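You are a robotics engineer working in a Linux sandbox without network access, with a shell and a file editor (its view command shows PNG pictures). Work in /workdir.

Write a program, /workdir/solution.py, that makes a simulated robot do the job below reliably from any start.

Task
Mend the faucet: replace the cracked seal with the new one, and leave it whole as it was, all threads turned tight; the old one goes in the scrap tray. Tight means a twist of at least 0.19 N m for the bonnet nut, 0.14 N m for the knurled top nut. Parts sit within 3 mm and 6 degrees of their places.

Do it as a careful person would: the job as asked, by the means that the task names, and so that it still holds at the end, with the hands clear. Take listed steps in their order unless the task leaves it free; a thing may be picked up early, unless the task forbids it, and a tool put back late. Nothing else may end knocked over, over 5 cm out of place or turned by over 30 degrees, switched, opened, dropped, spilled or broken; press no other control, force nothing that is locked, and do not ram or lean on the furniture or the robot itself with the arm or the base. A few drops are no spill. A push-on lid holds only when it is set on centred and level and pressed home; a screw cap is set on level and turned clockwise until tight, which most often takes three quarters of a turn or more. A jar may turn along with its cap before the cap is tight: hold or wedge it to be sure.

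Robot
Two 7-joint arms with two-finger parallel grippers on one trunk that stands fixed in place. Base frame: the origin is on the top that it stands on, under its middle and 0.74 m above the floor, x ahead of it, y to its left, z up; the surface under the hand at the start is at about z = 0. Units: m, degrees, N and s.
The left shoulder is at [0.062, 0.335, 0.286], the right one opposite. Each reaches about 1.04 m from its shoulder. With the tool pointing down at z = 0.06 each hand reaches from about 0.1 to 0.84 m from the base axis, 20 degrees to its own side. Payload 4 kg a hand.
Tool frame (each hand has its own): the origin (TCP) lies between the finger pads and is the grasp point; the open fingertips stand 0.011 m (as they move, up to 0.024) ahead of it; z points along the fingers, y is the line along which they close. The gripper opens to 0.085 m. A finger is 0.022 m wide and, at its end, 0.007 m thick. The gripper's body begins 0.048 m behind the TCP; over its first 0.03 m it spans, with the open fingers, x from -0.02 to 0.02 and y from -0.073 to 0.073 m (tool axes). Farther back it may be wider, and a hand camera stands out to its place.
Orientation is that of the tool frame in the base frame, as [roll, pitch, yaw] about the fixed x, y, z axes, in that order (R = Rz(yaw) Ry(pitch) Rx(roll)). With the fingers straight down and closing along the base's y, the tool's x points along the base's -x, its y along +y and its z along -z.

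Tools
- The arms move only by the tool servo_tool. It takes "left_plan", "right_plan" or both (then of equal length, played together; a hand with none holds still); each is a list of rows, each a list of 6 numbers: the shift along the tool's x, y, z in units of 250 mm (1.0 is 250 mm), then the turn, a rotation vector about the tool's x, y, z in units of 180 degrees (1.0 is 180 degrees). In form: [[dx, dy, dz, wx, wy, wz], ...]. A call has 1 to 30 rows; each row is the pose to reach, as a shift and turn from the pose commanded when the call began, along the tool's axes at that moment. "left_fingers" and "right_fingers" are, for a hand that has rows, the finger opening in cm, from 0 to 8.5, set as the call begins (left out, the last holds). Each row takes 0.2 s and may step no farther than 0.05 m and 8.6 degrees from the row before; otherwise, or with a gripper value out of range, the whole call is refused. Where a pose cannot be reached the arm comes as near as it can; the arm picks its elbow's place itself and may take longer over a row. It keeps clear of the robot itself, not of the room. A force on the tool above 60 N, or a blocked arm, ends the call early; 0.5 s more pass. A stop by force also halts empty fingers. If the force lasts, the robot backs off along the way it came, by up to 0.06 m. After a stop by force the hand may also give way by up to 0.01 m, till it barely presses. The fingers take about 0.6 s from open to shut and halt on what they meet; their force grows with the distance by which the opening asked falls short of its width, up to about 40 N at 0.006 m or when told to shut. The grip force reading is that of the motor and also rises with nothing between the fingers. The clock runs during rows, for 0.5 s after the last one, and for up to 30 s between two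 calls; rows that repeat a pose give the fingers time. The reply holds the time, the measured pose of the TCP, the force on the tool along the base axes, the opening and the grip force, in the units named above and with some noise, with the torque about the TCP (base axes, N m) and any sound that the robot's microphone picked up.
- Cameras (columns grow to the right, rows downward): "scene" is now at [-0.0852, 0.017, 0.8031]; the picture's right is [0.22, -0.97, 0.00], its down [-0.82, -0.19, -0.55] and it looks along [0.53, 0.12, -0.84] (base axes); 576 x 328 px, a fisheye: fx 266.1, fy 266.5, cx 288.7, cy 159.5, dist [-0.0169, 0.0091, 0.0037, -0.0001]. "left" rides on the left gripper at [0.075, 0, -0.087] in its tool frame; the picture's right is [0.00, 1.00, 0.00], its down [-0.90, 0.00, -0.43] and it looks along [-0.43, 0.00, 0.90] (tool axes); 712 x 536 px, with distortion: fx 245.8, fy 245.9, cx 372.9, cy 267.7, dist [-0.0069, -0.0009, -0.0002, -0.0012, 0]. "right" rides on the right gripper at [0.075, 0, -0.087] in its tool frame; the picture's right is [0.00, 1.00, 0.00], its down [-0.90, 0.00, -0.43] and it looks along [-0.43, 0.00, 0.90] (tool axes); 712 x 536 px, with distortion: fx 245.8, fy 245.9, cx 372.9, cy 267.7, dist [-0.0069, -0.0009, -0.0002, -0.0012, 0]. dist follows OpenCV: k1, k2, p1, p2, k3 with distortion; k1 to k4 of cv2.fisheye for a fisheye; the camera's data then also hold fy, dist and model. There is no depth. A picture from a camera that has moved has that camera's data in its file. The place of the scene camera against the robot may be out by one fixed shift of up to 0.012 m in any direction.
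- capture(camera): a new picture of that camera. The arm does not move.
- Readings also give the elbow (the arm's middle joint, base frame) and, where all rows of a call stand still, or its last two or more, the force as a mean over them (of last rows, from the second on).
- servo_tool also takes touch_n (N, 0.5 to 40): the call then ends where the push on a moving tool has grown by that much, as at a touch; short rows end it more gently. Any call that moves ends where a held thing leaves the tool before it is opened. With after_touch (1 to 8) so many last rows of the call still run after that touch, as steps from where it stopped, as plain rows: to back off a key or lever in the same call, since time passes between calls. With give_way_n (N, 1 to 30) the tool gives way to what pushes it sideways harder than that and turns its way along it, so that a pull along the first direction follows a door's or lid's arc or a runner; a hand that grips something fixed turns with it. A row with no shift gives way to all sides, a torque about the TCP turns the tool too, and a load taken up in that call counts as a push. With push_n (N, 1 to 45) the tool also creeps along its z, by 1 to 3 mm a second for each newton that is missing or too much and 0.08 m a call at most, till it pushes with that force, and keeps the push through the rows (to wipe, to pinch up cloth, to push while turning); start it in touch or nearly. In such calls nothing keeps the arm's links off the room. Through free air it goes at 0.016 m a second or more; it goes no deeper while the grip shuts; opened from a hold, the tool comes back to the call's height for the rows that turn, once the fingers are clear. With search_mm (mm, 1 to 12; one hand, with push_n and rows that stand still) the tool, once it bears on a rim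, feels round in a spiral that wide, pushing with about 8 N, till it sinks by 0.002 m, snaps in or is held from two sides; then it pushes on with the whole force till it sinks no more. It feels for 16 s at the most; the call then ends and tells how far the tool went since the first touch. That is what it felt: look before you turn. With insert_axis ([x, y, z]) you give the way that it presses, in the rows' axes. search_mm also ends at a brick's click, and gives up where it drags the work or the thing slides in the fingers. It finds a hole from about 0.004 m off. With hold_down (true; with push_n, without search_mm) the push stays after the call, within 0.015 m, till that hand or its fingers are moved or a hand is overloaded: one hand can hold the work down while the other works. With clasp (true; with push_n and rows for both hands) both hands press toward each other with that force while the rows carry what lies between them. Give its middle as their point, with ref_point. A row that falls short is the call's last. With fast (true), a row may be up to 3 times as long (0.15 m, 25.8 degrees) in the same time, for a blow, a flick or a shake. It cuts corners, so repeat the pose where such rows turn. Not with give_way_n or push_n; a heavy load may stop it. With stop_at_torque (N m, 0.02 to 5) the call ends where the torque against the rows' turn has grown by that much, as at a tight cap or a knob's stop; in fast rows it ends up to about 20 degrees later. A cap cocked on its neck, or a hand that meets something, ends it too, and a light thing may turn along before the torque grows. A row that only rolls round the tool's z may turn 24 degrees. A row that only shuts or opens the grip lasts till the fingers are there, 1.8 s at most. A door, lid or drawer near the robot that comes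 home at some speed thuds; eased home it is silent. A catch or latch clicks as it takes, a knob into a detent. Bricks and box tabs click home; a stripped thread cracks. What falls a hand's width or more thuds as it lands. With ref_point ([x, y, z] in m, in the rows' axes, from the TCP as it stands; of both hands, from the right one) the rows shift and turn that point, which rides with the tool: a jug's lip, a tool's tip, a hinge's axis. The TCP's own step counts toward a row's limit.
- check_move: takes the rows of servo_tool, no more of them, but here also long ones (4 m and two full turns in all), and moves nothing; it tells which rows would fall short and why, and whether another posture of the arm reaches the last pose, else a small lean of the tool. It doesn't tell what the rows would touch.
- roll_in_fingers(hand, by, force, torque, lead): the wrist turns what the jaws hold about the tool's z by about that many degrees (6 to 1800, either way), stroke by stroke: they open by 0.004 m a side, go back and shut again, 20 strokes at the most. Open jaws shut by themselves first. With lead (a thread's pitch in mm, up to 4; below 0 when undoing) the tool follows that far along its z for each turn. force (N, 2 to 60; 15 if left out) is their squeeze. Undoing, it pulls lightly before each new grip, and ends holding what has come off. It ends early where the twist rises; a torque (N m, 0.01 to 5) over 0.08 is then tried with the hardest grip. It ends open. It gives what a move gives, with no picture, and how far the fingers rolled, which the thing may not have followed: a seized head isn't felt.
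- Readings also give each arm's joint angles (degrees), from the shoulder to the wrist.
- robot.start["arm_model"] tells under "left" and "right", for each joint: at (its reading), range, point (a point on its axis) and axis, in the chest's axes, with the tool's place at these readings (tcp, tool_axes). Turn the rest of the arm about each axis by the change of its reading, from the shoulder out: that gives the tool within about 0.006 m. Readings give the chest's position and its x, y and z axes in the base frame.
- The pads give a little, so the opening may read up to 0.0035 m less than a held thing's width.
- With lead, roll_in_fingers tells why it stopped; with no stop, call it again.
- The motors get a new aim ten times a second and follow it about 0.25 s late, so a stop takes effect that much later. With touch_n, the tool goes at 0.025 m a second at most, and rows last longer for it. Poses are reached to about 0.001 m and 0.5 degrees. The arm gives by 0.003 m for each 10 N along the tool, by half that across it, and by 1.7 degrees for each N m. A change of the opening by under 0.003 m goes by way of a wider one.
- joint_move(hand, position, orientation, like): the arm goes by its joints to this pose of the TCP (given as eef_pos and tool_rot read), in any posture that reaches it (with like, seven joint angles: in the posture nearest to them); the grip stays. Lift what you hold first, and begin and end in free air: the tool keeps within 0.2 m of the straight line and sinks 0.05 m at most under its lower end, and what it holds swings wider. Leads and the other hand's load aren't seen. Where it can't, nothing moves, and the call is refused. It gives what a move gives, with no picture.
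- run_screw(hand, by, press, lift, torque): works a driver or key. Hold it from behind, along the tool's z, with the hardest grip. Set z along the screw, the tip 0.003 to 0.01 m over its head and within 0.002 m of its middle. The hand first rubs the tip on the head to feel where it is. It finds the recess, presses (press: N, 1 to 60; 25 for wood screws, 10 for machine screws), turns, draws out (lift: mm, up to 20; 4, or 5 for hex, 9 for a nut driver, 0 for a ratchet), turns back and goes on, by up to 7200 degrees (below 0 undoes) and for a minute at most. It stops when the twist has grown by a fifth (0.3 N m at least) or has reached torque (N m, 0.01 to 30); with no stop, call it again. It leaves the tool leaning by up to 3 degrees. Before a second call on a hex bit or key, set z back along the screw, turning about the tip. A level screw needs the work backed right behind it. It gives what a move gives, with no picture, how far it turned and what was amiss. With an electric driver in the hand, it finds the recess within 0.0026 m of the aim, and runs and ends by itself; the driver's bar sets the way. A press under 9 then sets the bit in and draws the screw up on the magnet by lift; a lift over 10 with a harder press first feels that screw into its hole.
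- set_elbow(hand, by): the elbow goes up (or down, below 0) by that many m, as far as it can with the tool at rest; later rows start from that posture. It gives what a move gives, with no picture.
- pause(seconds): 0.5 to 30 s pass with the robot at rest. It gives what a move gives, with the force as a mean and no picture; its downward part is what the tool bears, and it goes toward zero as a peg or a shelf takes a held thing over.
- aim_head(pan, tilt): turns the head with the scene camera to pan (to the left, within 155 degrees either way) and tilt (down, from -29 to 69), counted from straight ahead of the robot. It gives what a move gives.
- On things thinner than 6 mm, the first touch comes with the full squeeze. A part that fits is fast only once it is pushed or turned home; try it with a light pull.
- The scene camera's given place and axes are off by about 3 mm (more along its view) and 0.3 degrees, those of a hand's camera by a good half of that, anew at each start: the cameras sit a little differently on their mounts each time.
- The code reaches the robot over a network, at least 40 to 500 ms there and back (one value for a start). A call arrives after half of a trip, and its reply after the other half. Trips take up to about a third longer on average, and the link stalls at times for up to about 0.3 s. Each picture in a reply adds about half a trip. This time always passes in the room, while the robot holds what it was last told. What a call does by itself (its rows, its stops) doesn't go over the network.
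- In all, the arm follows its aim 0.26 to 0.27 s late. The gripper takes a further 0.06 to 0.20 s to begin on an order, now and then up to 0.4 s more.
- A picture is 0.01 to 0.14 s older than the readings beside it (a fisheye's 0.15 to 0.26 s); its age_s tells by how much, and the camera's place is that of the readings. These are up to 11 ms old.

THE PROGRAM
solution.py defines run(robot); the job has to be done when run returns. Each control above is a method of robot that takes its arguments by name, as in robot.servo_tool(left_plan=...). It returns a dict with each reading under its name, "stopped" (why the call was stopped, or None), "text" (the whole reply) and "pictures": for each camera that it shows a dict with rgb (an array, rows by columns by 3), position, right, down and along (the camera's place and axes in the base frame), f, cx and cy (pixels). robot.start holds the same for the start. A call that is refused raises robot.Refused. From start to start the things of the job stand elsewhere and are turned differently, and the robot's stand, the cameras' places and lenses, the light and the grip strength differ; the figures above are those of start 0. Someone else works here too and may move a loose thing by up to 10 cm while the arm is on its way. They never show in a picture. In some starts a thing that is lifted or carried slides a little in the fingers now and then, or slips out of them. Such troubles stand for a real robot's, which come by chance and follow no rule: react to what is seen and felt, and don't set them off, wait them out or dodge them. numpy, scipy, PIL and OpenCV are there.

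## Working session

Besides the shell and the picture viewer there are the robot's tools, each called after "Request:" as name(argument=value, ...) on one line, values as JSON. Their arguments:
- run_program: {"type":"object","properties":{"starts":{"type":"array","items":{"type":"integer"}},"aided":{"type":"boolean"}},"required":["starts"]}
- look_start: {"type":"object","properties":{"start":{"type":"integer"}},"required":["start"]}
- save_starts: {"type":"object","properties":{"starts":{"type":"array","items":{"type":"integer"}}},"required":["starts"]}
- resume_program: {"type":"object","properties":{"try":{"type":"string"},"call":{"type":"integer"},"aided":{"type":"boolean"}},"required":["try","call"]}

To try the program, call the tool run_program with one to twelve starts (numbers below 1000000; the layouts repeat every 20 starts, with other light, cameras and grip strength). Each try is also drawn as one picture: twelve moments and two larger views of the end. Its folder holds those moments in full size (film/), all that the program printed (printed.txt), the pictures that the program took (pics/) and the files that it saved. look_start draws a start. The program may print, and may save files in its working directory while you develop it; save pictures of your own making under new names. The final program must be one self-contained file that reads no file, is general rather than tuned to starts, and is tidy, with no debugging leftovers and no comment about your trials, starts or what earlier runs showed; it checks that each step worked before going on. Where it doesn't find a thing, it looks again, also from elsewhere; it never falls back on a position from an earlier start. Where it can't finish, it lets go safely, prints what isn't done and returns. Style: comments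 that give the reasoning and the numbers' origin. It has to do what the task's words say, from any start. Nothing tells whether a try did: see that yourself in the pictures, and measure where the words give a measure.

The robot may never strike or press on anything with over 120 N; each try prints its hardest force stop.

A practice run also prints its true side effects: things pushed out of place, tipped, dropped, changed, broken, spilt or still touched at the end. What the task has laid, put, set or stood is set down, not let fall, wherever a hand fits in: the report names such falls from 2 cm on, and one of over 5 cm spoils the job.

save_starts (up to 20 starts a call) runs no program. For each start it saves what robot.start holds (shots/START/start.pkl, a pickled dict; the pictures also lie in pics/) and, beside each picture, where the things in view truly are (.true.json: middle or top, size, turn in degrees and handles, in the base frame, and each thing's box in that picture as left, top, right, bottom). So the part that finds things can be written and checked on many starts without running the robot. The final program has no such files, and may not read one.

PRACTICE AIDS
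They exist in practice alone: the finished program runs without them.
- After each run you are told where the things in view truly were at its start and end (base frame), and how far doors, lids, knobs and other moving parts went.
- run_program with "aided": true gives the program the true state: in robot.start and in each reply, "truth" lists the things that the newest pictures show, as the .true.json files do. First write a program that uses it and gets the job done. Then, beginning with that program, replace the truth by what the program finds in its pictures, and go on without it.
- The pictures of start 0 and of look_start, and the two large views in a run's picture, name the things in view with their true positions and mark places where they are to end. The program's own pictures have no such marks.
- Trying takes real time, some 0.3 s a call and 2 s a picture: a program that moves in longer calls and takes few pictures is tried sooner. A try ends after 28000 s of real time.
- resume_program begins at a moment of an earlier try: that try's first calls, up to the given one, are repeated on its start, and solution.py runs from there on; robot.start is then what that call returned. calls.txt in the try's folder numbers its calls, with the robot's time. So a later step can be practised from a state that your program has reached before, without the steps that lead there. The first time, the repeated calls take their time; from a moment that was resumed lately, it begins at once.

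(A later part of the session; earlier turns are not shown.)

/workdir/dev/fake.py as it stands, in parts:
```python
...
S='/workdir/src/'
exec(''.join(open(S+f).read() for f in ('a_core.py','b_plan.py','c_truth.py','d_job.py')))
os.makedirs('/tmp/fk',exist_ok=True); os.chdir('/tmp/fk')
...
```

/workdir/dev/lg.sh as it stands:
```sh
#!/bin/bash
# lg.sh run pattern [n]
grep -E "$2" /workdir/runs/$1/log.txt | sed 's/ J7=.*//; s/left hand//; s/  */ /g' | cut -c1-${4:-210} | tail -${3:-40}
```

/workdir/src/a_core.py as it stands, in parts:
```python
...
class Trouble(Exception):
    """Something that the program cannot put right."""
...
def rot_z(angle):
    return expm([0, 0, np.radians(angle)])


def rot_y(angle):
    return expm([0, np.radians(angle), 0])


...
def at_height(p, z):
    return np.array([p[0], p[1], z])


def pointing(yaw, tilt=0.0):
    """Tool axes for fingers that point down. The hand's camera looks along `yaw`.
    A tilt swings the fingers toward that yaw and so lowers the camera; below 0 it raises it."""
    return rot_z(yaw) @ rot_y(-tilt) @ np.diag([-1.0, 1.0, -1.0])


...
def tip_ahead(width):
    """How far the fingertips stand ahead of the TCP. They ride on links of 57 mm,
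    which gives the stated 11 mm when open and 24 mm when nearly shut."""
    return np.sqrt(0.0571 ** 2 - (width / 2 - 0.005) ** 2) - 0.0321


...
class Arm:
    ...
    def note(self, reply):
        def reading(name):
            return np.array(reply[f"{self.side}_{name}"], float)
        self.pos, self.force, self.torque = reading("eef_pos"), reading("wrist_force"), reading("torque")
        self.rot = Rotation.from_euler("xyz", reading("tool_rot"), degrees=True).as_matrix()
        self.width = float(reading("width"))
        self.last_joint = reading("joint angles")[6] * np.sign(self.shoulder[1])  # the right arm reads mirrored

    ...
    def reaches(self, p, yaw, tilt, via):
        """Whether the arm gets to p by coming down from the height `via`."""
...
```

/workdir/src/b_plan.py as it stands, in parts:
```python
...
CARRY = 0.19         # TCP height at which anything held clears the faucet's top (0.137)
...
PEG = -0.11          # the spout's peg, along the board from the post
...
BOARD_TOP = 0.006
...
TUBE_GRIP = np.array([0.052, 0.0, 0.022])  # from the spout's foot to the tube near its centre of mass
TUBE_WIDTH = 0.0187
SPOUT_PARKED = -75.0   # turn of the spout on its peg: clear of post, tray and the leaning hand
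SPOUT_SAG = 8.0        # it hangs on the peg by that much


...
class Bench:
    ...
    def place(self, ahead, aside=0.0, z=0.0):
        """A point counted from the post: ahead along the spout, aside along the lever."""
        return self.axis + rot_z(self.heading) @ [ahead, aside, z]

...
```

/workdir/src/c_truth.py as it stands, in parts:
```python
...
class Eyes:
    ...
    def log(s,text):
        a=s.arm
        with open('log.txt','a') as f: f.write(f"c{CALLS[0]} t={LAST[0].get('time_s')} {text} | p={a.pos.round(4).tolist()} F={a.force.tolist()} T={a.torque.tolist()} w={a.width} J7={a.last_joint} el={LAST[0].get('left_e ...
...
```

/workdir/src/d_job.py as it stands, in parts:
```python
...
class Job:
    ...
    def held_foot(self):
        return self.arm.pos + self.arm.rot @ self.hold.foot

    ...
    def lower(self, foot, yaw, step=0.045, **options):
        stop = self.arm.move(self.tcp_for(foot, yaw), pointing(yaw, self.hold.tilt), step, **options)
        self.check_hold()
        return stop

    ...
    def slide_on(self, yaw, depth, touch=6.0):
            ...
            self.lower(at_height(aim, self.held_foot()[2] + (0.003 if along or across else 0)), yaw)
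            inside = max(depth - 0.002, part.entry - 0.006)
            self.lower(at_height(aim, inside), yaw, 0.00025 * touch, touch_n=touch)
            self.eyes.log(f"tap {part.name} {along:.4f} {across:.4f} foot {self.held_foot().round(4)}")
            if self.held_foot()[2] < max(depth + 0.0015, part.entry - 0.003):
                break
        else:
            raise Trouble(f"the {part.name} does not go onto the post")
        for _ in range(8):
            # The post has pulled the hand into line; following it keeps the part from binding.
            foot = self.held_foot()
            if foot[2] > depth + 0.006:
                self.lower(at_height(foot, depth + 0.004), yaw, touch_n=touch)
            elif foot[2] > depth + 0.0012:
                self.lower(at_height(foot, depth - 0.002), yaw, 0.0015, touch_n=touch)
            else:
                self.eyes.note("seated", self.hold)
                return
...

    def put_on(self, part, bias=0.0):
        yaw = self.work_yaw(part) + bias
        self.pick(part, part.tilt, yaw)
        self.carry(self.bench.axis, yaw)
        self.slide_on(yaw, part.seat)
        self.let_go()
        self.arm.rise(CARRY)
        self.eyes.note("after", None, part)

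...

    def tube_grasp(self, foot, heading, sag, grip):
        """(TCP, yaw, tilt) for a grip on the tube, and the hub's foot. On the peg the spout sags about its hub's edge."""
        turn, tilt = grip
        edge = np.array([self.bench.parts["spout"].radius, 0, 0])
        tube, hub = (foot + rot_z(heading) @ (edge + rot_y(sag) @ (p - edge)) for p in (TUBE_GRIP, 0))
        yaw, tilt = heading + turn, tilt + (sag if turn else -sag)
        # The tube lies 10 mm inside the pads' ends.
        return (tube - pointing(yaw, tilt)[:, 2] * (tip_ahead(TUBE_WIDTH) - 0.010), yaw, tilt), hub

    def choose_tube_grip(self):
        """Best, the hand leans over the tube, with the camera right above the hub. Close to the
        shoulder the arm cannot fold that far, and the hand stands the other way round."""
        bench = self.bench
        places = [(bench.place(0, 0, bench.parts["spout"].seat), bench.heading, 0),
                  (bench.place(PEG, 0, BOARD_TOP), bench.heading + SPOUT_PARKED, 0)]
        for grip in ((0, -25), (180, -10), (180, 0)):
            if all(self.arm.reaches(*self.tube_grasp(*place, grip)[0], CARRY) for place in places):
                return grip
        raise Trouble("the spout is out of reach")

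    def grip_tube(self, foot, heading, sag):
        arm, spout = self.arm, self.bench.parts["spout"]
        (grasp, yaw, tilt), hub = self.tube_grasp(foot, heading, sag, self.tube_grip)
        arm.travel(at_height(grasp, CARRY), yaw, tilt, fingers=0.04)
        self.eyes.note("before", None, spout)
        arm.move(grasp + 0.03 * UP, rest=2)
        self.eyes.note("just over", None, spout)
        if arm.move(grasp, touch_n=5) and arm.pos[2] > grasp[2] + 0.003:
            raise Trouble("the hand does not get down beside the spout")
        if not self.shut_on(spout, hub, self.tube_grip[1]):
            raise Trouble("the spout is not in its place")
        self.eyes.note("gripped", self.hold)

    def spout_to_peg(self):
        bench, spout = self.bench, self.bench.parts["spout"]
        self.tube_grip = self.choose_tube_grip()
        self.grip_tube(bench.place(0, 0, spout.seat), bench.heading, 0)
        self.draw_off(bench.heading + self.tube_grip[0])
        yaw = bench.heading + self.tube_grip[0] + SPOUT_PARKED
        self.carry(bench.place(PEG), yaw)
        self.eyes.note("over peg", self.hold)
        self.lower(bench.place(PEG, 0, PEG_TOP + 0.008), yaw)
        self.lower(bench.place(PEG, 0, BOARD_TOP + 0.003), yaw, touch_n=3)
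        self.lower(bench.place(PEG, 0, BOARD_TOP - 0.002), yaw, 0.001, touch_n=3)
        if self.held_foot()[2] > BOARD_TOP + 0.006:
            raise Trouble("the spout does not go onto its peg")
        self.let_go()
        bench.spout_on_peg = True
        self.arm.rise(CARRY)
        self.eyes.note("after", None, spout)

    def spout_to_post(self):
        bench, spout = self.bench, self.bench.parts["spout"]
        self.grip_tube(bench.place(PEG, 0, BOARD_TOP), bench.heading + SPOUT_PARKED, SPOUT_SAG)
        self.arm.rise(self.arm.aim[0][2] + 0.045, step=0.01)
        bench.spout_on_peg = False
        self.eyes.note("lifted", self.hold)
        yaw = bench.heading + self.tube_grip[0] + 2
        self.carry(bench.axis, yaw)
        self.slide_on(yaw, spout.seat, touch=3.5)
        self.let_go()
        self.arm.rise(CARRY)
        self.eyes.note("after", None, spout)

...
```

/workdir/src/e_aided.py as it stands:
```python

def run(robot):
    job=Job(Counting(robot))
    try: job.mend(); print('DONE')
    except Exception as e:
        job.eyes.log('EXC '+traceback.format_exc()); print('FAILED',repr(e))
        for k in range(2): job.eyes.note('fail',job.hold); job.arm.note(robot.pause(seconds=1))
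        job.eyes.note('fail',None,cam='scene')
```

View /workdir/pics/m.png

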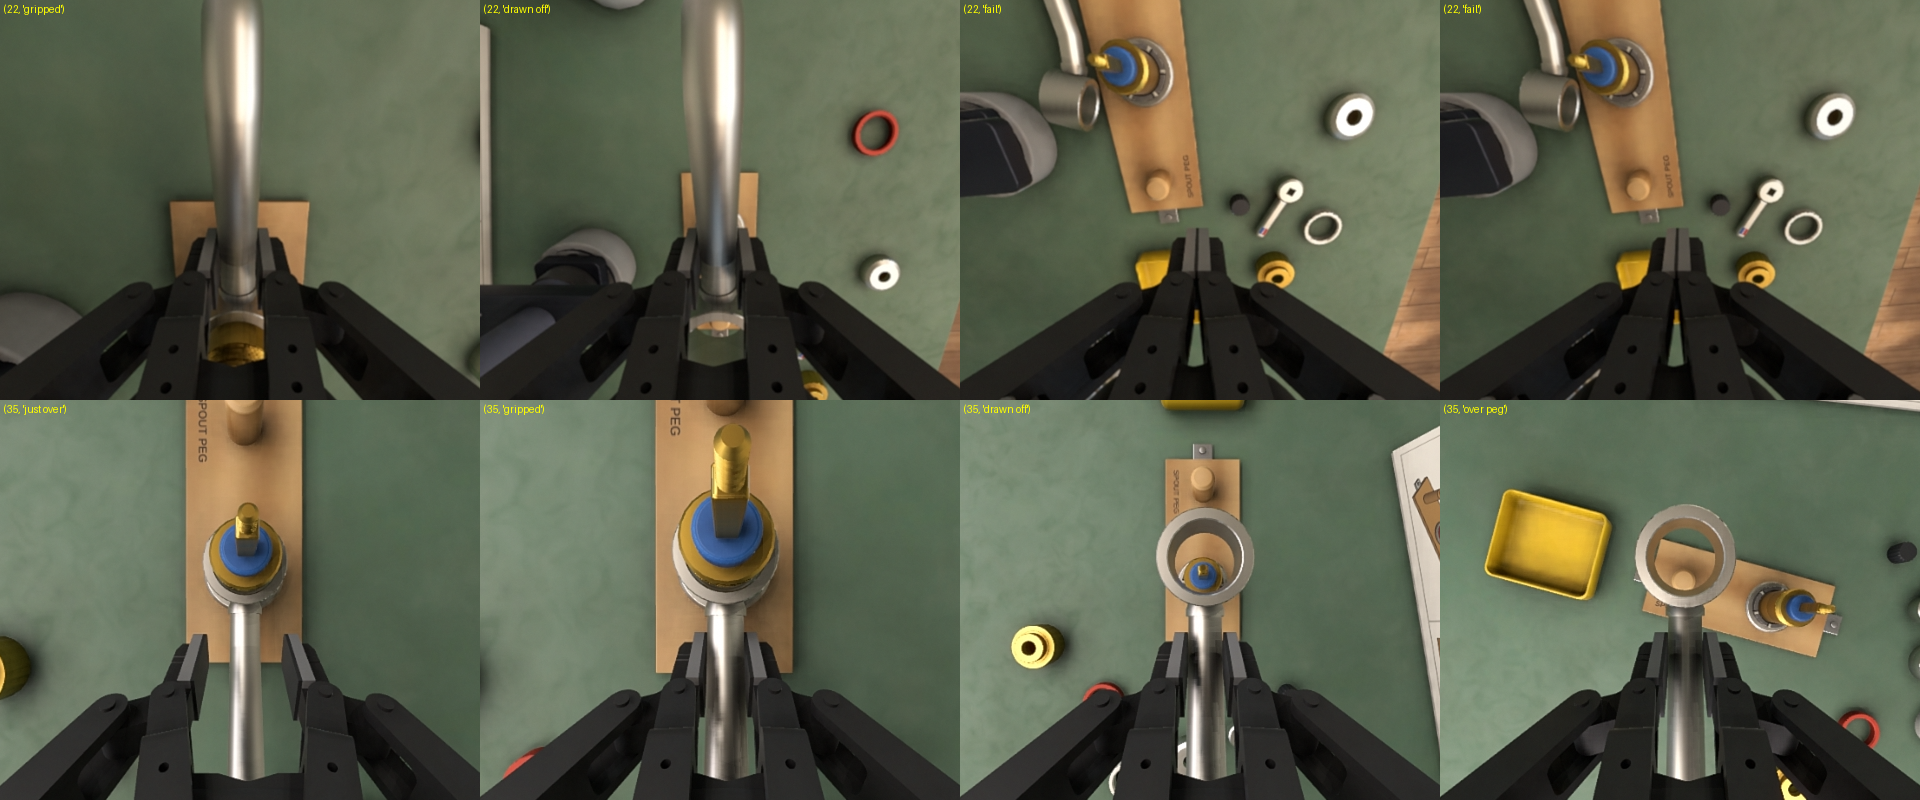

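```bash
cd /workdir/runs; for n in 24 36; do /workdir/dev/lg.sh 015_start$n '(PIC (gripped|at entry|fail)|tap|slide) new seal' 18 190; done; /workdir/dev/lg.sh 015_start24 'pull|top nut' 14 200;  /workdir/dev/lg.sh 015_start21 'pull|bonnet' 14 200
```

```text
c212 t=517.3 PIC gripped new seal true [0.455, 0.109, 0.005] yaw -116.0 tilt 0 inhand [0.7, 0.2, 0.0] | p=[0.4591, 0.1134, 0.0257] F=[0.6, 0.7, -0.4] T=[-0.01, 0.02, 0.0] w=0.047
c221 t=534.4 PIC at entry new seal true [0.599, 0.11, 0.085] yaw -56.0 tilt 0 inhand [0.2, -0.1, 0.9] | p=[0.5976, 0.1154, 0.1048] F=[-0.2, -0.2, -0.8] T=[0.0, -0.01, -0.01] w=0.047
c223 t=539.3 tap new seal 0.0000 0.0000 foot [0.6004 0.11 0.069 ] | p=[0.599, 0.1152, 0.0947] F=[0.7, 0.5, -0.7] T=[0.0, 0.02, 0.03] w=0.047
c224 t=540.9 slide new seal foot [0.6007 0.1103 0.0633] | p=[0.5993, 0.1154, 0.089] F=[-0.5, 0.5, 1.2] T=[0.01, 0.03, -0.03] w=0.047
c225 t=542.3 slide new seal foot [0.6007 0.1101 0.0632] | p=[0.5993, 0.1152, 0.0889] F=[0.0, 1.1, 0.0] T=[-0.02, -0.01, -0.01] w=0.047
c226 t=543.8 slide new seal foot [0.6007 0.1101 0.0629] | p=[0.5993, 0.1152, 0.0886] F=[-0.9, 0.7, -0.8] T=[0.02, -0.01, -0.01] w=0.047
c227 t=545.3 slide new seal foot [0.6007 0.11 0.0632] | p=[0.5993, 0.1152, 0.0889] F=[-1.3, 0.5, 1.4] T=[0.01, 0.01, 0.0] w=0.047
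c228 t=546.8 slide new seal foot [0.6007 0.1101 0.0629] | p=[0.5993, 0.1152, 0.0886] F=[0.3, 0.5, 0.6] T=[-0.04, 0.0, 0.01] w=0.047
c229 t=548.3 slide new seal foot [0.6006 0.1101 0.0628] | p=[0.5992, 0.1152, 0.0885] F=[-0.8, -0.4, 0.6] T=[0.04, 0.05, -0.03] w=0.047
c230 t=551.6 slide new seal foot [0.6002 0.1101 0.0134] | p=[0.5988, 0.1153, 0.0391] F=[-0.9, -1.0, -0.2] T=[0.0, 0.01, -0.02] w=0.047
c231 t=553.8 slide new seal foot [0.6004 0.1102 0.0092] | p=[0.5989, 0.1155, 0.0349] F=[-1.2, 1.1, 5.5] T=[-0.1, 0.02, -0.03] w=0.047
c232 t=553.8 PIC fail new seal true [0.6, 0.11, 0.014] yaw -57.0 tilt 1 inhand [0.1, -0.4, -0.2] | p=[0.5989, 0.1155, 0.0349] F=[-1.2, 1.1, 5.5] T=[-0.1, 0.02, -0.03] w=0.047
c233 t=553.8 PIC fail new seal true [0.6, 0.11, 0.014] yaw -57.0 tilt 1 inhand [0.0, -0.5, -0.1] | p=[0.599, 0.1154, 0.0348] F=[-1.2, 0.6, 5.4] T=[-0.13, 0.0, -0.02] w=0.047
c271 t=566.4 PIC gripped new seal true [0.449, 0.231, 0.005] yaw 141.0 tilt 0 inhand [0.0, 0.0, -0.0] | p=[0.4479, 0.2352, 0.0253] F=[0.0, -0.7, -0.3] T=[0.01, 0.02, 0.01] w=0.0476
c280 t=580.2 PIC at entry new seal true [0.651, 0.11, 0.085] yaw 141.0 tilt 0 inhand [0.1, 0.6, 0.4] | p=[0.6492, 0.1141, 0.1049] F=[1.1, 0.7, -0.5] T=[0.01, 0.0, 0.04] w=0.0476
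c282 t=585.3 tap new seal 0.0000 0.0000 foot [0.65 0.1101 0.0687] | p=[0.6488, 0.1142, 0.094] F=[-0.1, -0.4, 0.1] T=[0.01, 0.02, -0.01] w=0.0476
c283 t=587.5 slide new seal foot [0.6499 0.1101 0.0507] | p=[0.6488, 0.1144, 0.076] F=[0.0, 0.5, 0.7] T=[0.04, 0.0, 0.01] w=0.0476
c284 t=589.7 slide new seal foot [0.6497 0.1101 0.0302] | p=[0.6486, 0.1144, 0.0555] F=[-1.0, 1.1, -1.0] T=[0.0, -0.05, -0.01] w=0.0476
c285 t=591.6 slide new seal foot [0.6499 0.11 0.0206] | p=[0.6488, 0.1143, 0.0459] F=[-0.3, 0.8, -0.1] T=[0.04, -0.03, -0.01] w=0.0476
c286 t=593.1 slide new seal foot [0.6501 0.1103 0.0131] | p=[0.649, 0.1146, 0.0384] F=[-0.4, -0.6, -0.3] T=[0.02, -0.04, 0.04] w=0.0476
c287 t=595.5 slide new seal foot [0.6501 0.1103 0.0109] | p=[0.6489, 0.1147, 0.0362] F=[0.3, -0.6, 0.2] T=[0.01, 0.0, 0.03] w=0.0476
c288 t=597.5 slide new seal foot [0.6501 0.1103 0.0109] | p=[0.6489, 0.1148, 0.0361] F=[-0.1, 0.6, 0.7] T=[-0.01, 0.0, -0.02] w=0.0476
c289 t=599.5 slide new seal foot [0.65 0.1103 0.0107] | p=[0.6488, 0.1149, 0.0359] F=[-0.8, 0.2, 0.3] T=[-0.02, -0.01, 0.01] w=0.0476
c290 t=601.5 slide new seal foot [0.6502 0.1103 0.0106] | p=[0.6489, 0.115, 0.0358] F=[-0.4, -0.7, 0.4] T=[0.0, -0.01, 0.01] w=0.0476
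c291 t=601.5 PIC fail new seal true [0.65, 0.11, 0.016] yaw 141.0 tilt 4 inhand [0.4, -0.2, 0.4] | p=[0.6489, 0.115, 0.0358] F=[-0.4, -0.7, 0.4] T=[0.0, -0.01, 0.01] w=0.0476
c292 t=601.5 PIC fail new seal true [0.65, 0.11, 0.016] yaw 141.0 tilt 4 inhand [0.3, -0.2, 0.4] | p=[0.6489, 0.1149, 0.0358] F=[0.2, 0.1, 0.8] T=[-0.02, 0.0, 0.0] w=0.0476
c32 t=70.5 PIC before top nut true [0.6, 0.11, 0.129] yaw -180.0 tilt 0 | p=[0.5999, 0.1091, 0.1896] F=[-0.2, -0.2, 0.9] T=[0.03, 0.0, -0.01] w=0.0402
c36 t=77.4 PIC gripped on top nut true [0.6, 0.11, 0.129] yaw -180.0 tilt 0 inhand [0.1, -0.1, 0.5] | p=[0.6013, 0.1098, 0.1477] F=[0.5, 1.3, 0.8] T=[0.01, 0.0, -0.05] w=0.0236
c48 t=168.1 pull dz 0.0030 F [-0.7 -0.6 0.7] | p=[0.6003, 0.11, 0.1584] F=[-0.7, -0.6, 0.7] T=[0.03, -0.01, 0.01] w=0.024
c51 t=171.0 PIC drawn off top nut true [0.598, 0.11, 0.171] yaw -108.0 tilt 5 inhand [-1.6, -0.1, 0.1] | p=[0.6011, 0.1104, 0.1901] F=[0.8, -0.1, 0.0] T=[-0.03, 0.02, 0.03] w=0.024
c54 t=175.8 PIC over spot top nut true [0.51, 0.201, 0.171] yaw -168.0 tilt 4 inhand [-1.3, 0.4, 0.3] | p=[0.5111, 0.1986, 0.1899] F=[-0.7, 0.3, 0.0] T=[0.02, 0.0, -0.01] w=0.024
c56 t=178.7 PIC near spot top nut true [0.509, 0.201, 0.032] yaw -168.0 tilt 4 inhand [-0.7, -0.0, 0.7] | p=[0.5102, 0.1993, 0.0505] F=[0.6, 0.1, -0.2] T=[0.01, -0.01, -0.01] w=0.024
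c61 t=186.8 PIC parked top nut true [0.51, 0.202, 0.009] yaw -170.0 tilt 0 | p=[0.5117, 0.2005, 0.0788] F=[0.3, 0.2, 0.7] T=[0.03, 0.02, 0.01] w=0.0332
c124 t=367.6 pull dz 0.0034 F [-0.4 -0.4 -0.8] | p=[0.5988, 0.1104, 0.1026] F=[-0.4, -0.4, -0.8] T=[-0.02, -0.01, -0.01] w=0.05
c48 t=153.7 pull dz 0.0038 F [-0.6 -0.7 0.3] | p=[0.5998, 0.1099, 0.1565] F=[-0.6, -0.7, 0.3] T=[0.03, 0.0, -0.02] w=0.0235
c106 t=241.3 PIC before bonnet nut true [0.6, 0.11, 0.079] yaw -180.0 tilt 0 | p=[0.6001, 0.109, 0.1901] F=[-0.6, -0.5, 0.1] T=[-0.02, 0.01, 0.03] w=0.0657
c110 t=248.0 PIC gripped on bonnet nut true [0.6, 0.11, 0.079] yaw -180.0 tilt 0 inhand [0.1, -0.3, 0.5] | p=[0.5995, 0.1107, 0.091] F=[-0.6, -1.1, 0.5] T=[-0.01, 0.01, -0.03] w=0.0502
c122 t=330.3 pull dz 0.0031 F [-0.1 -0.1 -1. ] | p=[0.6, 0.1096, 0.1021] F=[-0.1, -0.1, -1.0] T=[-0.01, -0.02, -0.05] w=0.0487
c125 t=333.0 PIC drawn off bonnet nut true [0.598, 0.112, 0.178] yaw -86.0 tilt 0 inhand [-2.4, -0.1, 0.6] | p=[0.5997, 0.1116, 0.1899] F=[-0.7, 0.3, -1.7] T=[0.03, 0.03, 0.0] w=0.0487
c139 t=341.1 PIC over spot bonnet nut true [0.388, 0.169, 0.179] yaw -86.0 tilt 0 inhand [-0.9, -0.4, 1.1] | p=[0.3883, 0.1693, 0.1904] F=[1.0, 0.4, -0.9] T=[-0.01, 0.02, -0.03] w=0.0487
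c141 t=343.6 PIC near spot bonnet nut true [0.388, 0.171, 0.038] yaw -86.0 tilt 0 inhand [-1.1, 0.4, 1.4] | p=[0.3883, 0.1704, 0.0491] F=[0.3, 0.5, -1.9] T=[0.0, 0.01, -0.01] w=0.0487
c146 t=351.2 PIC parked bonnet nut true [0.389, 0.17, 0.014] yaw -86.0 tilt 0 | p=[0.3903, 0.1697, 0.0751] F=[-0.8, -0.2, -0.5] T=[0.04, 0.01, 0.04] w=0.0593
```

```bash
cd /workdir/src; python3 - <<'E'
d=open('d_job.py').read()
old=d[d.index("        for _ in range(8):\n            # The post has pulled"):d.index("    def put_on(self")]
new='''        stalls = 0
        while self.held_foot()[2] > depth + 0.0012 and stalls < 3:
            # The post has pulled the hand into line; following it keeps the part from binding.
            foot = self.held_foot()
            if foot[2] > depth + 0.006:
                self.lower(at_height(foot, depth + 0.004), yaw, touch_n=touch * (1.5 + stalls / 2))
            else:
                self.lower(at_height(foot, depth - 0.003), yaw, 0.0015, touch_n=touch * (1 + stalls / 2))
            stalls = stalls + 1 if self.held_foot()[2] > foot[2] - 0.0005 else 0
            self.eyes.log(f"slide {part.name} foot {self.held_foot().round(4)}")
        self.eyes.note("seated", self.hold)
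        if self.held_foot()[2] > depth + 0.004:
            raise Trouble(f"the {part.name} does not slide down to its seat")

'''
d=d.replace(old,new)
old=d[d.index("    def tube_grasp"):d.index("    def choose_tube_grip")]
new='''    def tube_grasp(self, on_peg, grip):
        """(TCP, yaw, tilt) for a grip on the tube, and the hub's foot."""
        bench, (turn, tilt) = self.bench, grip
        heading = bench.heading + SPOUT_PARKED * on_peg
        if on_peg:
            # The pads' ends go as far past the tube as the table lets them.
            foot, sag, depth = bench.place(PEG) + rot_z(heading) @ FOOT_ON_PEG, SAG_ON_PEG, 0.0115
        else:
            foot, sag, depth = bench.place(0, 0, bench.parts["spout"].seat + 0.0005), SAG_ON_POST, 0.016
        tube = foot + rot_z(heading) @ rot_y(sag) @ TUBE_GRIP
        yaw, tilt = heading + turn, tilt + (sag if turn else -sag)
        return (tube - pointing(yaw, tilt)[:, 2] * (tip_ahead(TUBE_WIDTH) - depth), yaw, tilt), foot

'''
d=d.replace(old,new)
old=d[d.index("        bench = self.bench\n        places = [(bench.place(0, 0, bench.parts"):d.index("                return grip")]
d=d.replace(old,'''        for grip in ((0, -25), (180, -10), (180, 0)):
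            if all(self.arm.reaches(*self.tube_grasp(on_peg, grip)[0], CARRY) for on_peg in (False, True)):
''')
d=d.replace("def grip_tube(self, foot, heading, sag):","def grip_tube(self):").replace("self.tube_grasp(foot, heading, sag, self.tube_grip)","self.tube_grasp(self.bench.spout_on_peg, self.tube_grip)")
d=d.replace("self.grip_tube(bench.place(0, 0, spout.seat), bench.heading, 0)","self.grip_tube()").replace("self.grip_tube(bench.place(PEG, 0, BOARD_TOP), bench.heading + SPOUT_PARKED, SPOUT_SAG)","self.grip_tube()")
open('d_job.py','w').write(d)
b=open('b_plan.py').read()
b=b.replace('''SPOUT_SAG = 8.0        # it hangs on the peg by that much
''','''SAG_ON_POST, SAG_ON_PEG = 2.0, 17.5        # its weight tips it as far as the play allows
FOOT_ON_PEG = np.array([-0.0033, 0.0, 0.0128])  # from the peg's place, as the spout hangs there
''')
open('b_plan.py','w').write(b)
E
cd ../dev; python3 fake.py 2 3 | cut -c1-900 | tail -3; cd ../src;  cat a_core.py b_plan.py c_truth.py d_job.py e_aided.py > ../solution.py
```

```text
  -> ok sim 608 cpu 5 checks 19 []
3    set top nut [ 0.09 -0.09] yaw -62 tilt 0;   set lever [ 0.135 -0.06 ] yaw -75 tilt 0.0;   set dome [ 0.09  -0.165] yaw -90 tilt 0.0;   set bonnet nut [ 0.21  -0.015] yaw -17 tilt 0;   set glide ring [0.15 0.09] yaw 0 tilt 38.0;   set cracked seal [ 0.225 -0.105] yaw -75 tilt 38.0;   set cracked seal [-0.27 -0.  ] yaw 177 tilt -45.0;   set new seal [ 0.24 -0.09] yaw 90 tilt 0;
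  -> ok sim 674 cpu 9 checks 28 []
```

Request:
run_program(starts=[22,26,27,28,30,31,32,34,35,38,42,43], aided=true)

```text
start 22: the program ran to its end; ended at 496 s after 712 calls; force stops 0; side effects: none; picture: runs/016_start22/film.png
truly, at the start (base frame, m): new seal middle [0.335, 0.164, 0.005], turned -7.0 degrees; swivel spout middle [0.16, 0.119, 0.055], turned 90.0 degrees; dome trim middle [0.16, 0.05, 0.094], turned 90.0 degrees; faucet lever middle [0.13, 0.05, 0.111], turned 90.0 degrees; knurled top nut middle [0.16, 0.05, 0.129], turned 90.0 degrees; scrap tray top [0.16, -0.22, 0.004], turned 90.0 degrees; scrap tray middle [0.16, -0.22, 0.013], turned 90.0 degrees
truly, at the end (base frame, m): new seal middle [0.16, 0.049, 0.014], turned 23.0 degrees; swivel spout middle [0.231, -0.041, 0.027], turned 15.0 degrees; glide ring middle [0.355, -0.145, 0.006], turned 90.0 degrees; dome trim middle [0.295, -0.205, 0.009], turned 90.0 degrees; faucet lever middle [0.294, -0.112, 0.008], turned 150.0 degrees; bonnet nut middle [0.355, 0.26, 0.014], turned -178.0 degrees; knurled top nut middle [0.25, -0.101, 0.009], turned 169.0 degrees; cracked seal middle [0.16, -0.22, 0.009], turned 90.0 degrees; scrap tray top [0.16, -0.22, 0.004], turned 90.0 degrees; scrap tray middle [0.16, -0.22, 0.013], turned 90.0 degrees; faucet leaflet middle [-0.216, 0.085, 0.133], turned 77.0 degrees
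FAILED Dropped()

start 26: the program ran to its end; ended at 354 s after 191 calls; force stops 0; side effects: wf spout is still touched; picture: runs/016_start26/film.png
truly, at the start (base frame, m): new seal middle [0.411, 0.207, 0.005], turned 175.0 degrees; swivel spout middle [0.531, 0.11, 0.055], turned -180.0 degrees; glide ring middle [0.599, 0.11, 0.059], turned -180.0 degrees; dome trim middle [0.6, 0.11, 0.094], turned 180.0 degrees; faucet lever middle [0.6, 0.08, 0.111], turned 180.0 degrees; bonnet nut middle [0.6, 0.11, 0.079], turned -180.0 degrees; knurled top nut middle [0.6, 0.11, 0.129], turned -180.0 degrees; cracked seal middle [0.6, 0.11, 0.014], turned 180.0 degrees; scrap tray top [0.87, 0.11, 0.004], turned -180.0 degrees
truly, at the end (base frame, m): new seal middle [0.411, 0.207, 0.005], turned 175.0 degrees; swivel spout middle [0.528, 0.108, 0.082], turned -178.0 degrees; glide ring middle [0.48, 0.275, 0.006], turned -179.0 degrees; dome trim middle [0.465, 0.036, 0.009], turned 15.0 degrees; faucet lever middle [0.51, -0.021, 0.008], turned 150.0 degrees; bonnet nut middle [0.375, 0.094, 0.014], turned -105.0 degrees; knurled top nut middle [0.509, 0.214, 0.009], turned -85.0 degrees; cracked seal middle [0.6, 0.11, 0.014], turned 179.0 degrees; scrap tray top [0.87, 0.11, 0.004], turned -180.0 degrees; scrap tray middle [0.87, 0.11, 0.013], turned -180.0 degrees; faucet leaflet middle [0.727, -0.283, 0.133], turned -176.0 degrees
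FAILED Dropped()

start 27: the program ran to its end; ended at 651 s after 345 calls; force stops 0; side effects: wf nut is still touched; picture: runs/016_start27/film.png
truly, at the start (base frame, m): new seal middle [0.353, -0.009, 0.005], turned 116.0 degrees; swivel spout middle [0.531, 0.06, 0.055], turned -180.0 degrees; glide ring middle [0.599, 0.06, 0.059], turned -180.0 degrees; dome trim middle [0.6, 0.06, 0.094], turned -180.0 degrees; faucet lever middle [0.6, 0.03, 0.111], turned -180.0 degrees; bonnet nut middle [0.6, 0.06, 0.079], turned -180.0 degrees; knurled top nut middle [0.6, 0.06, 0.129], turned -180.0 degrees; cracked seal middle [0.6, 0.06, 0.014], turned -180.0 degrees; scrap tray top [0.87, 0.06, 0.004], turned -180.0 degrees; faucet leaflet middle [0.625, -0.261, 0.133], turned 172.0 degrees
truly, at the end (base frame, m): new seal middle [0.6, 0.06, 0.014], turned 117.0 degrees; swivel spout middle [0.531, 0.057, 0.054], turned -177.0 degrees; glide ring middle [0.6, 0.06, 0.059], turned -178.0 degrees; dome trim middle [0.436, 0.136, 0.009], turned -180.0 degrees; faucet lever middle [0.465, -0.031, 0.008], turned -180.0 degrees; bonnet nut middle [0.6, 0.06, 0.085], turned 103.0 degrees; knurled top nut middle [0.511, 0.149, 0.009], turned -147.0 degrees; cracked seal middle [0.87, 0.06, 0.009], turned -150.0 degrees; scrap tray top [0.87, 0.06, 0.004], turned -180.0 degrees; scrap tray middle [0.87, 0.06, 0.013], turned -180.0 degrees; faucet leaflet middle [0.625, -0.261, 0.133], turned 172.0 degrees
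FAILED Trouble('the bonnet nut does not get tight')

start 28: the program ran to its end; ended at 426 s after 279 calls; force stops 0; side effects: none; picture: runs/016_start28/film.png
truly, at the start (base frame, m): new seal middle [0.51, -0.039, 0.005], turned 64.0 degrees; swivel spout middle [0.481, 0.06, 0.055], turned -180.0 degrees; glide ring middle [0.549, 0.06, 0.059], turned -180.0 degrees; dome trim middle [0.55, 0.06, 0.094], turned -180.0 degrees; faucet lever middle [0.55, 0.03, 0.111], turned -180.0 degrees; bonnet nut middle [0.55, 0.06, 0.079], turned -180.0 degrees; knurled top nut middle [0.55, 0.06, 0.129], turned -180.0 degrees; cracked seal middle [0.55, 0.06, 0.014], turned -180.0 degrees; scrap tray top [0.82, 0.06, 0.004], turned -180.0 degrees; faucet leaflet middle [0.546, -0.291, 0.133], turned 163.0 degrees
truly, at the end (base frame, m): new seal middle [0.55, 0.06, 0.014], turned 20.0 degrees; swivel spout middle [0.641, 0.132, 0.027], turned 105.0 degrees; glide ring middle [0.325, 0.06, 0.006], turned -15.0 degrees; dome trim middle [0.415, -0.015, 0.009], turned 15.0 degrees; faucet lever middle [0.407, 0.149, 0.008], turned 15.0 degrees; bonnet nut middle [0.46, 0.226, 0.014], turned -81.0 degrees; knurled top nut middle [0.461, 0.149, 0.009], turned -121.0 degrees; cracked seal middle [0.82, 0.06, 0.009], turned -180.0 degrees; scrap tray top [0.82, 0.06, 0.004], turned -180.0 degrees; scrap tray middle [0.82, 0.06, 0.013], turned -180.0 degrees; faucet leaflet middle [0.546, -0.291, 0.133], turned 163.0 degrees
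FAILED Dropped()

start 30: the program ran to its end; ended at 369 s after 221 calls; force stops 0; side effects: wf worn is still touched; picture: runs/016_start30/film.png
truly, at the start (base frame, m): new seal middle [0.354, 0.123, 0.005], turned 105.0 degrees; swivel spout middle [0.431, 0.06, 0.055], turned -180.0 degrees; glide ring middle [0.499, 0.06, 0.059], turned -180.0 degrees; dome trim middle [0.5, 0.06, 0.094], turned 180.0 degrees; faucet lever middle [0.5, 0.03, 0.111], turned 180.0 degrees; bonnet nut middle [0.5, 0.06, 0.079], turned -180.0 degrees; knurled top nut middle [0.5, 0.06, 0.129], turned -180.0 degrees; cracked seal middle [0.5, 0.06, 0.014], turned 180.0 degrees; scrap tray top [0.77, 0.06, 0.004], turned -180.0 degrees; faucet leaflet middle [0.578, -0.213, 0.133], turned 171.0 degrees
truly, at the end (base frame, m): new seal middle [0.354, 0.123, 0.005], turned 105.0 degrees; swivel spout middle [0.591, 0.132, 0.027], turned 105.0 degrees; glide ring middle [0.228, -0.046, 0.006], turned 165.0 degrees; dome trim middle [0.304, 0.0, 0.009], turned 0.0 degrees; faucet lever middle [0.651, 0.154, 0.008], turned -150.0 degrees; bonnet nut middle [0.62, 0.255, 0.014], turned -82.0 degrees; knurled top nut middle [0.41, 0.195, 0.009], turned -92.0 degrees; cracked seal middle [0.5, 0.06, 0.041], turned 180.0 degrees; scrap tray top [0.77, 0.06, 0.004], turned -180.0 degrees; scrap tray middle [0.77, 0.06, 0.013], turned -180.0 degrees; faucet leaflet middle [0.578, -0.213, 0.133], turned 171.0 degrees
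FAILED Dropped()

start 31: the program ran to its end; ended at 649 s after 372 calls; force stops 0; side effects: none; picture: runs/016_start31/film.png
truly, at the start (base frame, m): new seal middle [0.292, 0.019, 0.005], turned -138.0 degrees; swivel spout middle [0.381, 0.06, 0.055], turned -180.0 degrees; glide ring middle [0.449, 0.06, 0.059], turned -180.0 degrees; dome trim middle [0.45, 0.06, 0.094], turned 180.0 degrees; faucet lever middle [0.45, 0.03, 0.111], turned 180.0 degrees; bonnet nut middle [0.45, 0.06, 0.079], turned -180.0 degrees; knurled top nut middle [0.45, 0.06, 0.129], turned -180.0 degrees; cracked seal middle [0.45, 0.06, 0.014], turned 180.0 degrees; scrap tray top [0.72, 0.06, 0.004], turned -180.0 degrees; faucet leaflet middle [0.554, -0.311, 0.133], turned 180.0 degrees
truly, at the end (base frame, m): new seal middle [0.45, 0.06, 0.014], turned -124.0 degrees; swivel spout middle [0.382, 0.06, 0.055], turned 180.0 degrees; glide ring middle [0.45, 0.06, 0.059], turned 90.0 degrees; dome trim middle [0.45, 0.06, 0.094], turned 179.0 degrees; faucet lever middle [0.369, -0.066, 0.008], turned 135.0 degrees; bonnet nut middle [0.45, 0.06, 0.079], turned -23.0 degrees; knurled top nut middle [0.36, 0.15, 0.009], turned -113.0 degrees; cracked seal middle [0.72, 0.06, 0.009], turned -180.0 degrees; scrap tray top [0.72, 0.06, 0.004], turned 180.0 degrees; scrap tray middle [0.72, 0.06, 0.013], turned 180.0 degrees; faucet leaflet middle [0.554, -0.311, 0.133], turned 180.0 degrees
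FAILED Trouble('the hand has no room at the lever')

start 32: the program ran to its end; ended at 530 s after 337 calls; force stops 0; side effects: wf spout is still touched; picture: runs/016_start32/film.png
truly, at the start (base frame, m): new seal middle [0.5, -0.125, 0.005], turned 7.0 degrees; swivel spout middle [0.481, 0.06, 0.055], turned -180.0 degrees; glide ring middle [0.549, 0.06, 0.059], turned -180.0 degrees; dome trim middle [0.55, 0.06, 0.094], turned 180.0 degrees; faucet lever middle [0.55, 0.03, 0.111], turned 180.0 degrees; bonnet nut middle [0.55, 0.06, 0.079], turned -180.0 degrees; knurled top nut middle [0.55, 0.06, 0.129], turned -180.0 degrees; cracked seal middle [0.55, 0.06, 0.014], turned 180.0 degrees; scrap tray top [0.82, 0.06, 0.004], turned -180.0 degrees
truly, at the end (base frame, m): new seal middle [0.55, 0.06, 0.014], turned 66.0 degrees; swivel spout middle [0.481, 0.057, 0.065], turned -177.0 degrees; glide ring middle [0.461, 0.224, 0.006], turned -179.0 degrees; dome trim middle [0.37, 0.12, 0.009], turned -180.0 degrees; faucet lever middle [0.431, -0.031, 0.008], turned -180.0 degrees; bonnet nut middle [0.354, -0.046, 0.014], turned -112.0 degrees; knurled top nut middle [0.431, 0.149, 0.009], turned -122.0 degrees; cracked seal middle [0.821, 0.06, 0.009], turned -180.0 degrees; scrap tray top [0.82, 0.06, 0.004], turned 180.0 degrees; scrap tray middle [0.82, 0.06, 0.013], turned 180.0 degrees; faucet leaflet middle [0.625, -0.307, 0.133], turned -171.0 degrees
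FAILED Trouble('the spout does not slide down to its seat')

start 34: the program ran to its end; ended at 686 s after 389 calls; force stops 0; side effects: none; picture: runs/016_start34/film.png
truly, at the start (base frame, m): new seal middle [0.571, 0.309, 0.005], turned -97.0 degrees; swivel spout middle [0.481, 0.11, 0.055], turned -180.0 degrees; glide ring middle [0.549, 0.11, 0.059], turned -180.0 degrees; dome trim middle [0.55, 0.11, 0.094], turned 180.0 degrees; faucet lever middle [0.55, 0.08, 0.111], turned 180.0 degrees; bonnet nut middle [0.55, 0.11, 0.079], turned -180.0 degrees; knurled top nut middle [0.55, 0.11, 0.129], turned -180.0 degrees; cracked seal middle [0.55, 0.11, 0.014], turned 180.0 degrees; scrap tray top [0.82, 0.11, 0.004], turned -180.0 degrees; faucet leaflet middle [0.552, -0.257, 0.133], turned -165.0 degrees
truly, at the end (base frame, m): new seal middle [0.55, 0.11, 0.014], turned -97.0 degrees; swivel spout middle [0.482, 0.111, 0.055], turned 179.0 degrees; glide ring middle [0.55, 0.11, 0.059], turned -91.0 degrees; dome trim middle [0.551, 0.11, 0.094], turned -180.0 degrees; faucet lever middle [0.452, -0.008, 0.008], turned 165.0 degrees; bonnet nut middle [0.55, 0.11, 0.079], turned -33.0 degrees; knurled top nut middle [0.459, 0.201, 0.009], turned -132.0 degrees; cracked seal middle [0.821, 0.109, 0.009], turned -180.0 degrees; scrap tray top [0.82, 0.109, 0.004], turned -180.0 degrees; scrap tray middle [0.82, 0.109, 0.013], turned -180.0 degrees; faucet leaflet middle [0.552, -0.257, 0.133], turned -165.0 degrees
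FAILED Trouble('the hand has no room at the lever')

start 35: the program ran to its end; ended at 234 s after 154 calls; force stops 0; side effects: none; picture: runs/016_start35/film.png
truly, at the start (base frame, m): new seal middle [0.505, 0.179, 0.005], turned 93.0 degrees; swivel spout middle [0.581, 0.06, 0.055], turned -180.0 degrees; glide ring middle [0.649, 0.06, 0.059], turned -180.0 degrees; dome trim middle [0.65, 0.06, 0.094], turned 180.0 degrees; faucet lever middle [0.65, 0.03, 0.111], turned 180.0 degrees; bonnet nut middle [0.65, 0.06, 0.079], turned -180.0 degrees; knurled top nut middle [0.65, 0.06, 0.129], turned -180.0 degrees; cracked seal middle [0.65, 0.06, 0.014], turned 180.0 degrees; scrap tray top [0.92, 0.06, 0.004], turned -180.0 degrees; faucet leaflet middle [0.621, -0.302, 0.133], turned -170.0 degrees
truly, at the end (base frame, m): new seal middle [0.505, 0.179, 0.005], turned 93.0 degrees; swivel spout middle [0.581, 0.06, 0.055], turned -180.0 degrees; glide ring middle [0.649, 0.06, 0.059], turned -180.0 degrees; dome trim middle [0.65, 0.06, 0.094], turned 179.0 degrees; faucet lever middle [0.471, -0.026, 0.008], turned 150.0 degrees; bonnet nut middle [0.65, 0.06, 0.079], turned 180.0 degrees; knurled top nut middle [0.499, -0.06, 0.009], turned -117.0 degrees; cracked seal middle [0.65, 0.06, 0.014], turned 180.0 degrees; scrap tray top [0.92, 0.06, 0.004], turned -180.0 degrees; scrap tray middle [0.92, 0.06, 0.013], turned -180.0 degrees; faucet leaflet middle [0.621, -0.302, 0.133], turned -170.0 degrees
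FAILED Dropped()

start 38: the program ran to its end; ended at 472 s after 281 calls; force stops 0; side effects: wf spout is still touched; picture: runs/016_start38/film.png
truly, at the start (base frame, m): new seal middle [0.335, 0.125, 0.005], turned 52.0 degrees; swivel spout middle [0.531, 0.11, 0.055], turned -180.0 degrees; glide ring middle [0.599, 0.11, 0.059], turned -180.0 degrees; dome trim middle [0.6, 0.11, 0.094], turned 180.0 degrees; faucet lever middle [0.6, 0.08, 0.111], turned 180.0 degrees; bonnet nut middle [0.6, 0.11, 0.079], turned -180.0 degrees; knurled top nut middle [0.6, 0.11, 0.129], turned -180.0 degrees; cracked seal middle [0.6, 0.11, 0.014], turned 180.0 degrees; scrap tray top [0.87, 0.11, 0.004], turned -180.0 degrees; faucet leaflet middle [0.626, -0.196, 0.133], turned 168.0 degrees
truly, at the end (base frame, m): new seal middle [0.6, 0.11, 0.014], turned 66.0 degrees; swivel spout middle [0.531, 0.107, 0.075], turned -177.0 degrees; glide ring middle [0.421, 0.29, 0.006], turned -180.0 degrees; dome trim middle [0.555, 0.005, 0.009], turned 105.0 degrees; faucet lever middle [0.457, 0.2, 0.008], turned 15.0 degrees; bonnet nut middle [0.513, 0.274, 0.014], turned -88.0 degrees; knurled top nut middle [0.51, 0.2, 0.009], turned -130.0 degrees; cracked seal middle [0.871, 0.11, 0.009], turned -164.0 degrees; scrap tray top [0.871, 0.11, 0.004], turned 180.0 degrees; faucet leaflet middle [0.626, -0.196, 0.133], turned 168.0 degrees; scrap tray middle [0.871, 0.11, 0.013], turned 180.0 degrees
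FAILED Trouble('the spout does not slide down to its seat')

start 42: the program ran to its end; ended at 623 s after 841 calls; force stops 0; side effects: wf nut is still touched; picture: runs/016_start42/film.png
truly, at the start (base frame, m): new seal middle [0.335, 0.164, 0.005], turned -7.0 degrees; swivel spout middle [0.16, 0.119, 0.055], turned 90.0 degrees; glide ring middle [0.16, 0.051, 0.059], turned 90.0 degrees; dome trim middle [0.16, 0.05, 0.094], turned 90.0 degrees; faucet lever middle [0.13, 0.05, 0.111], turned 90.0 degrees; bonnet nut middle [0.16, 0.05, 0.079], turned 90.0 degrees; knurled top nut middle [0.16, 0.05, 0.129], turned 90.0 degrees; cracked seal middle [0.16, 0.05, 0.014], turned 90.0 degrees; scrap tray top [0.16, -0.22, 0.004], turned 90.0 degrees
truly, at the end (base frame, m): new seal middle [0.16, 0.05, 0.014], turned -6.0 degrees; swivel spout middle [0.158, 0.119, 0.054], turned 92.0 degrees; glide ring middle [0.16, 0.05, 0.059], turned 102.0 degrees; dome trim middle [0.296, -0.206, 0.009], turned 90.0 degrees; faucet lever middle [0.294, -0.111, 0.008], turned 150.0 degrees; bonnet nut middle [0.16, 0.05, 0.085], turned 119.0 degrees; knurled top nut middle [0.249, -0.102, 0.009], turned 170.0 degrees; cracked seal middle [0.16, -0.221, 0.009], turned 90.0 degrees; scrap tray top [0.16, -0.22, 0.004], turned 90.0 degrees; scrap tray middle [0.16, -0.22, 0.013], turned 90.0 degrees; faucet leaflet middle [-0.216, 0.085, 0.133], turned 77.0 degrees
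FAILED Trouble('the bonnet nut does not get tight')

start 43: the program ran to its end; ended at 922 s after 516 calls; force stops 0; side effects: none; picture: runs/016_start43/film.png
truly, at the start (base frame, m): new seal middle [0.624, -0.03, 0.005], turned 77.0 degrees; swivel spout middle [0.581, 0.06, 0.055], turned -180.0 degrees; glide ring middle [0.649, 0.06, 0.059], turned -180.0 degrees; dome trim middle [0.65, 0.06, 0.094], turned -180.0 degrees; faucet lever middle [0.65, 0.03, 0.111], turned -180.0 degrees; bonnet nut middle [0.65, 0.06, 0.079], turned -180.0 degrees; knurled top nut middle [0.65, 0.06, 0.129], turned -180.0 degrees; cracked seal middle [0.65, 0.06, 0.014], turned -180.0 degrees; scrap tray top [0.92, 0.06, 0.004], turned -180.0 degrees; faucet leaflet middle [0.598, -0.21, 0.133], turned -177.0 degrees
truly, at the end (base frame, m): new seal middle [0.65, 0.06, 0.014], turned -1.0 degrees; swivel spout middle [0.582, 0.061, 0.055], turned 179.0 degrees; glide ring middle [0.65, 0.06, 0.059], turned 149.0 degrees; dome trim middle [0.65, 0.06, 0.094], turned -180.0 degrees; faucet lever middle [0.648, 0.03, 0.111], turned 176.0 degrees; bonnet nut middle [0.65, 0.06, 0.079], turned -74.0 degrees; knurled top nut middle [0.65, 0.06, 0.129], turned -33.0 degrees; cracked seal middle [0.922, 0.059, 0.009], turned 103.0 degrees; scrap tray top [0.92, 0.06, 0.004], turned -180.0 degrees; scrap tray middle [0.92, 0.06, 0.013], turned -180.0 degrees; faucet leaflet middle [0.598, -0.21, 0.133], turned -177.0 degrees
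DONE
```

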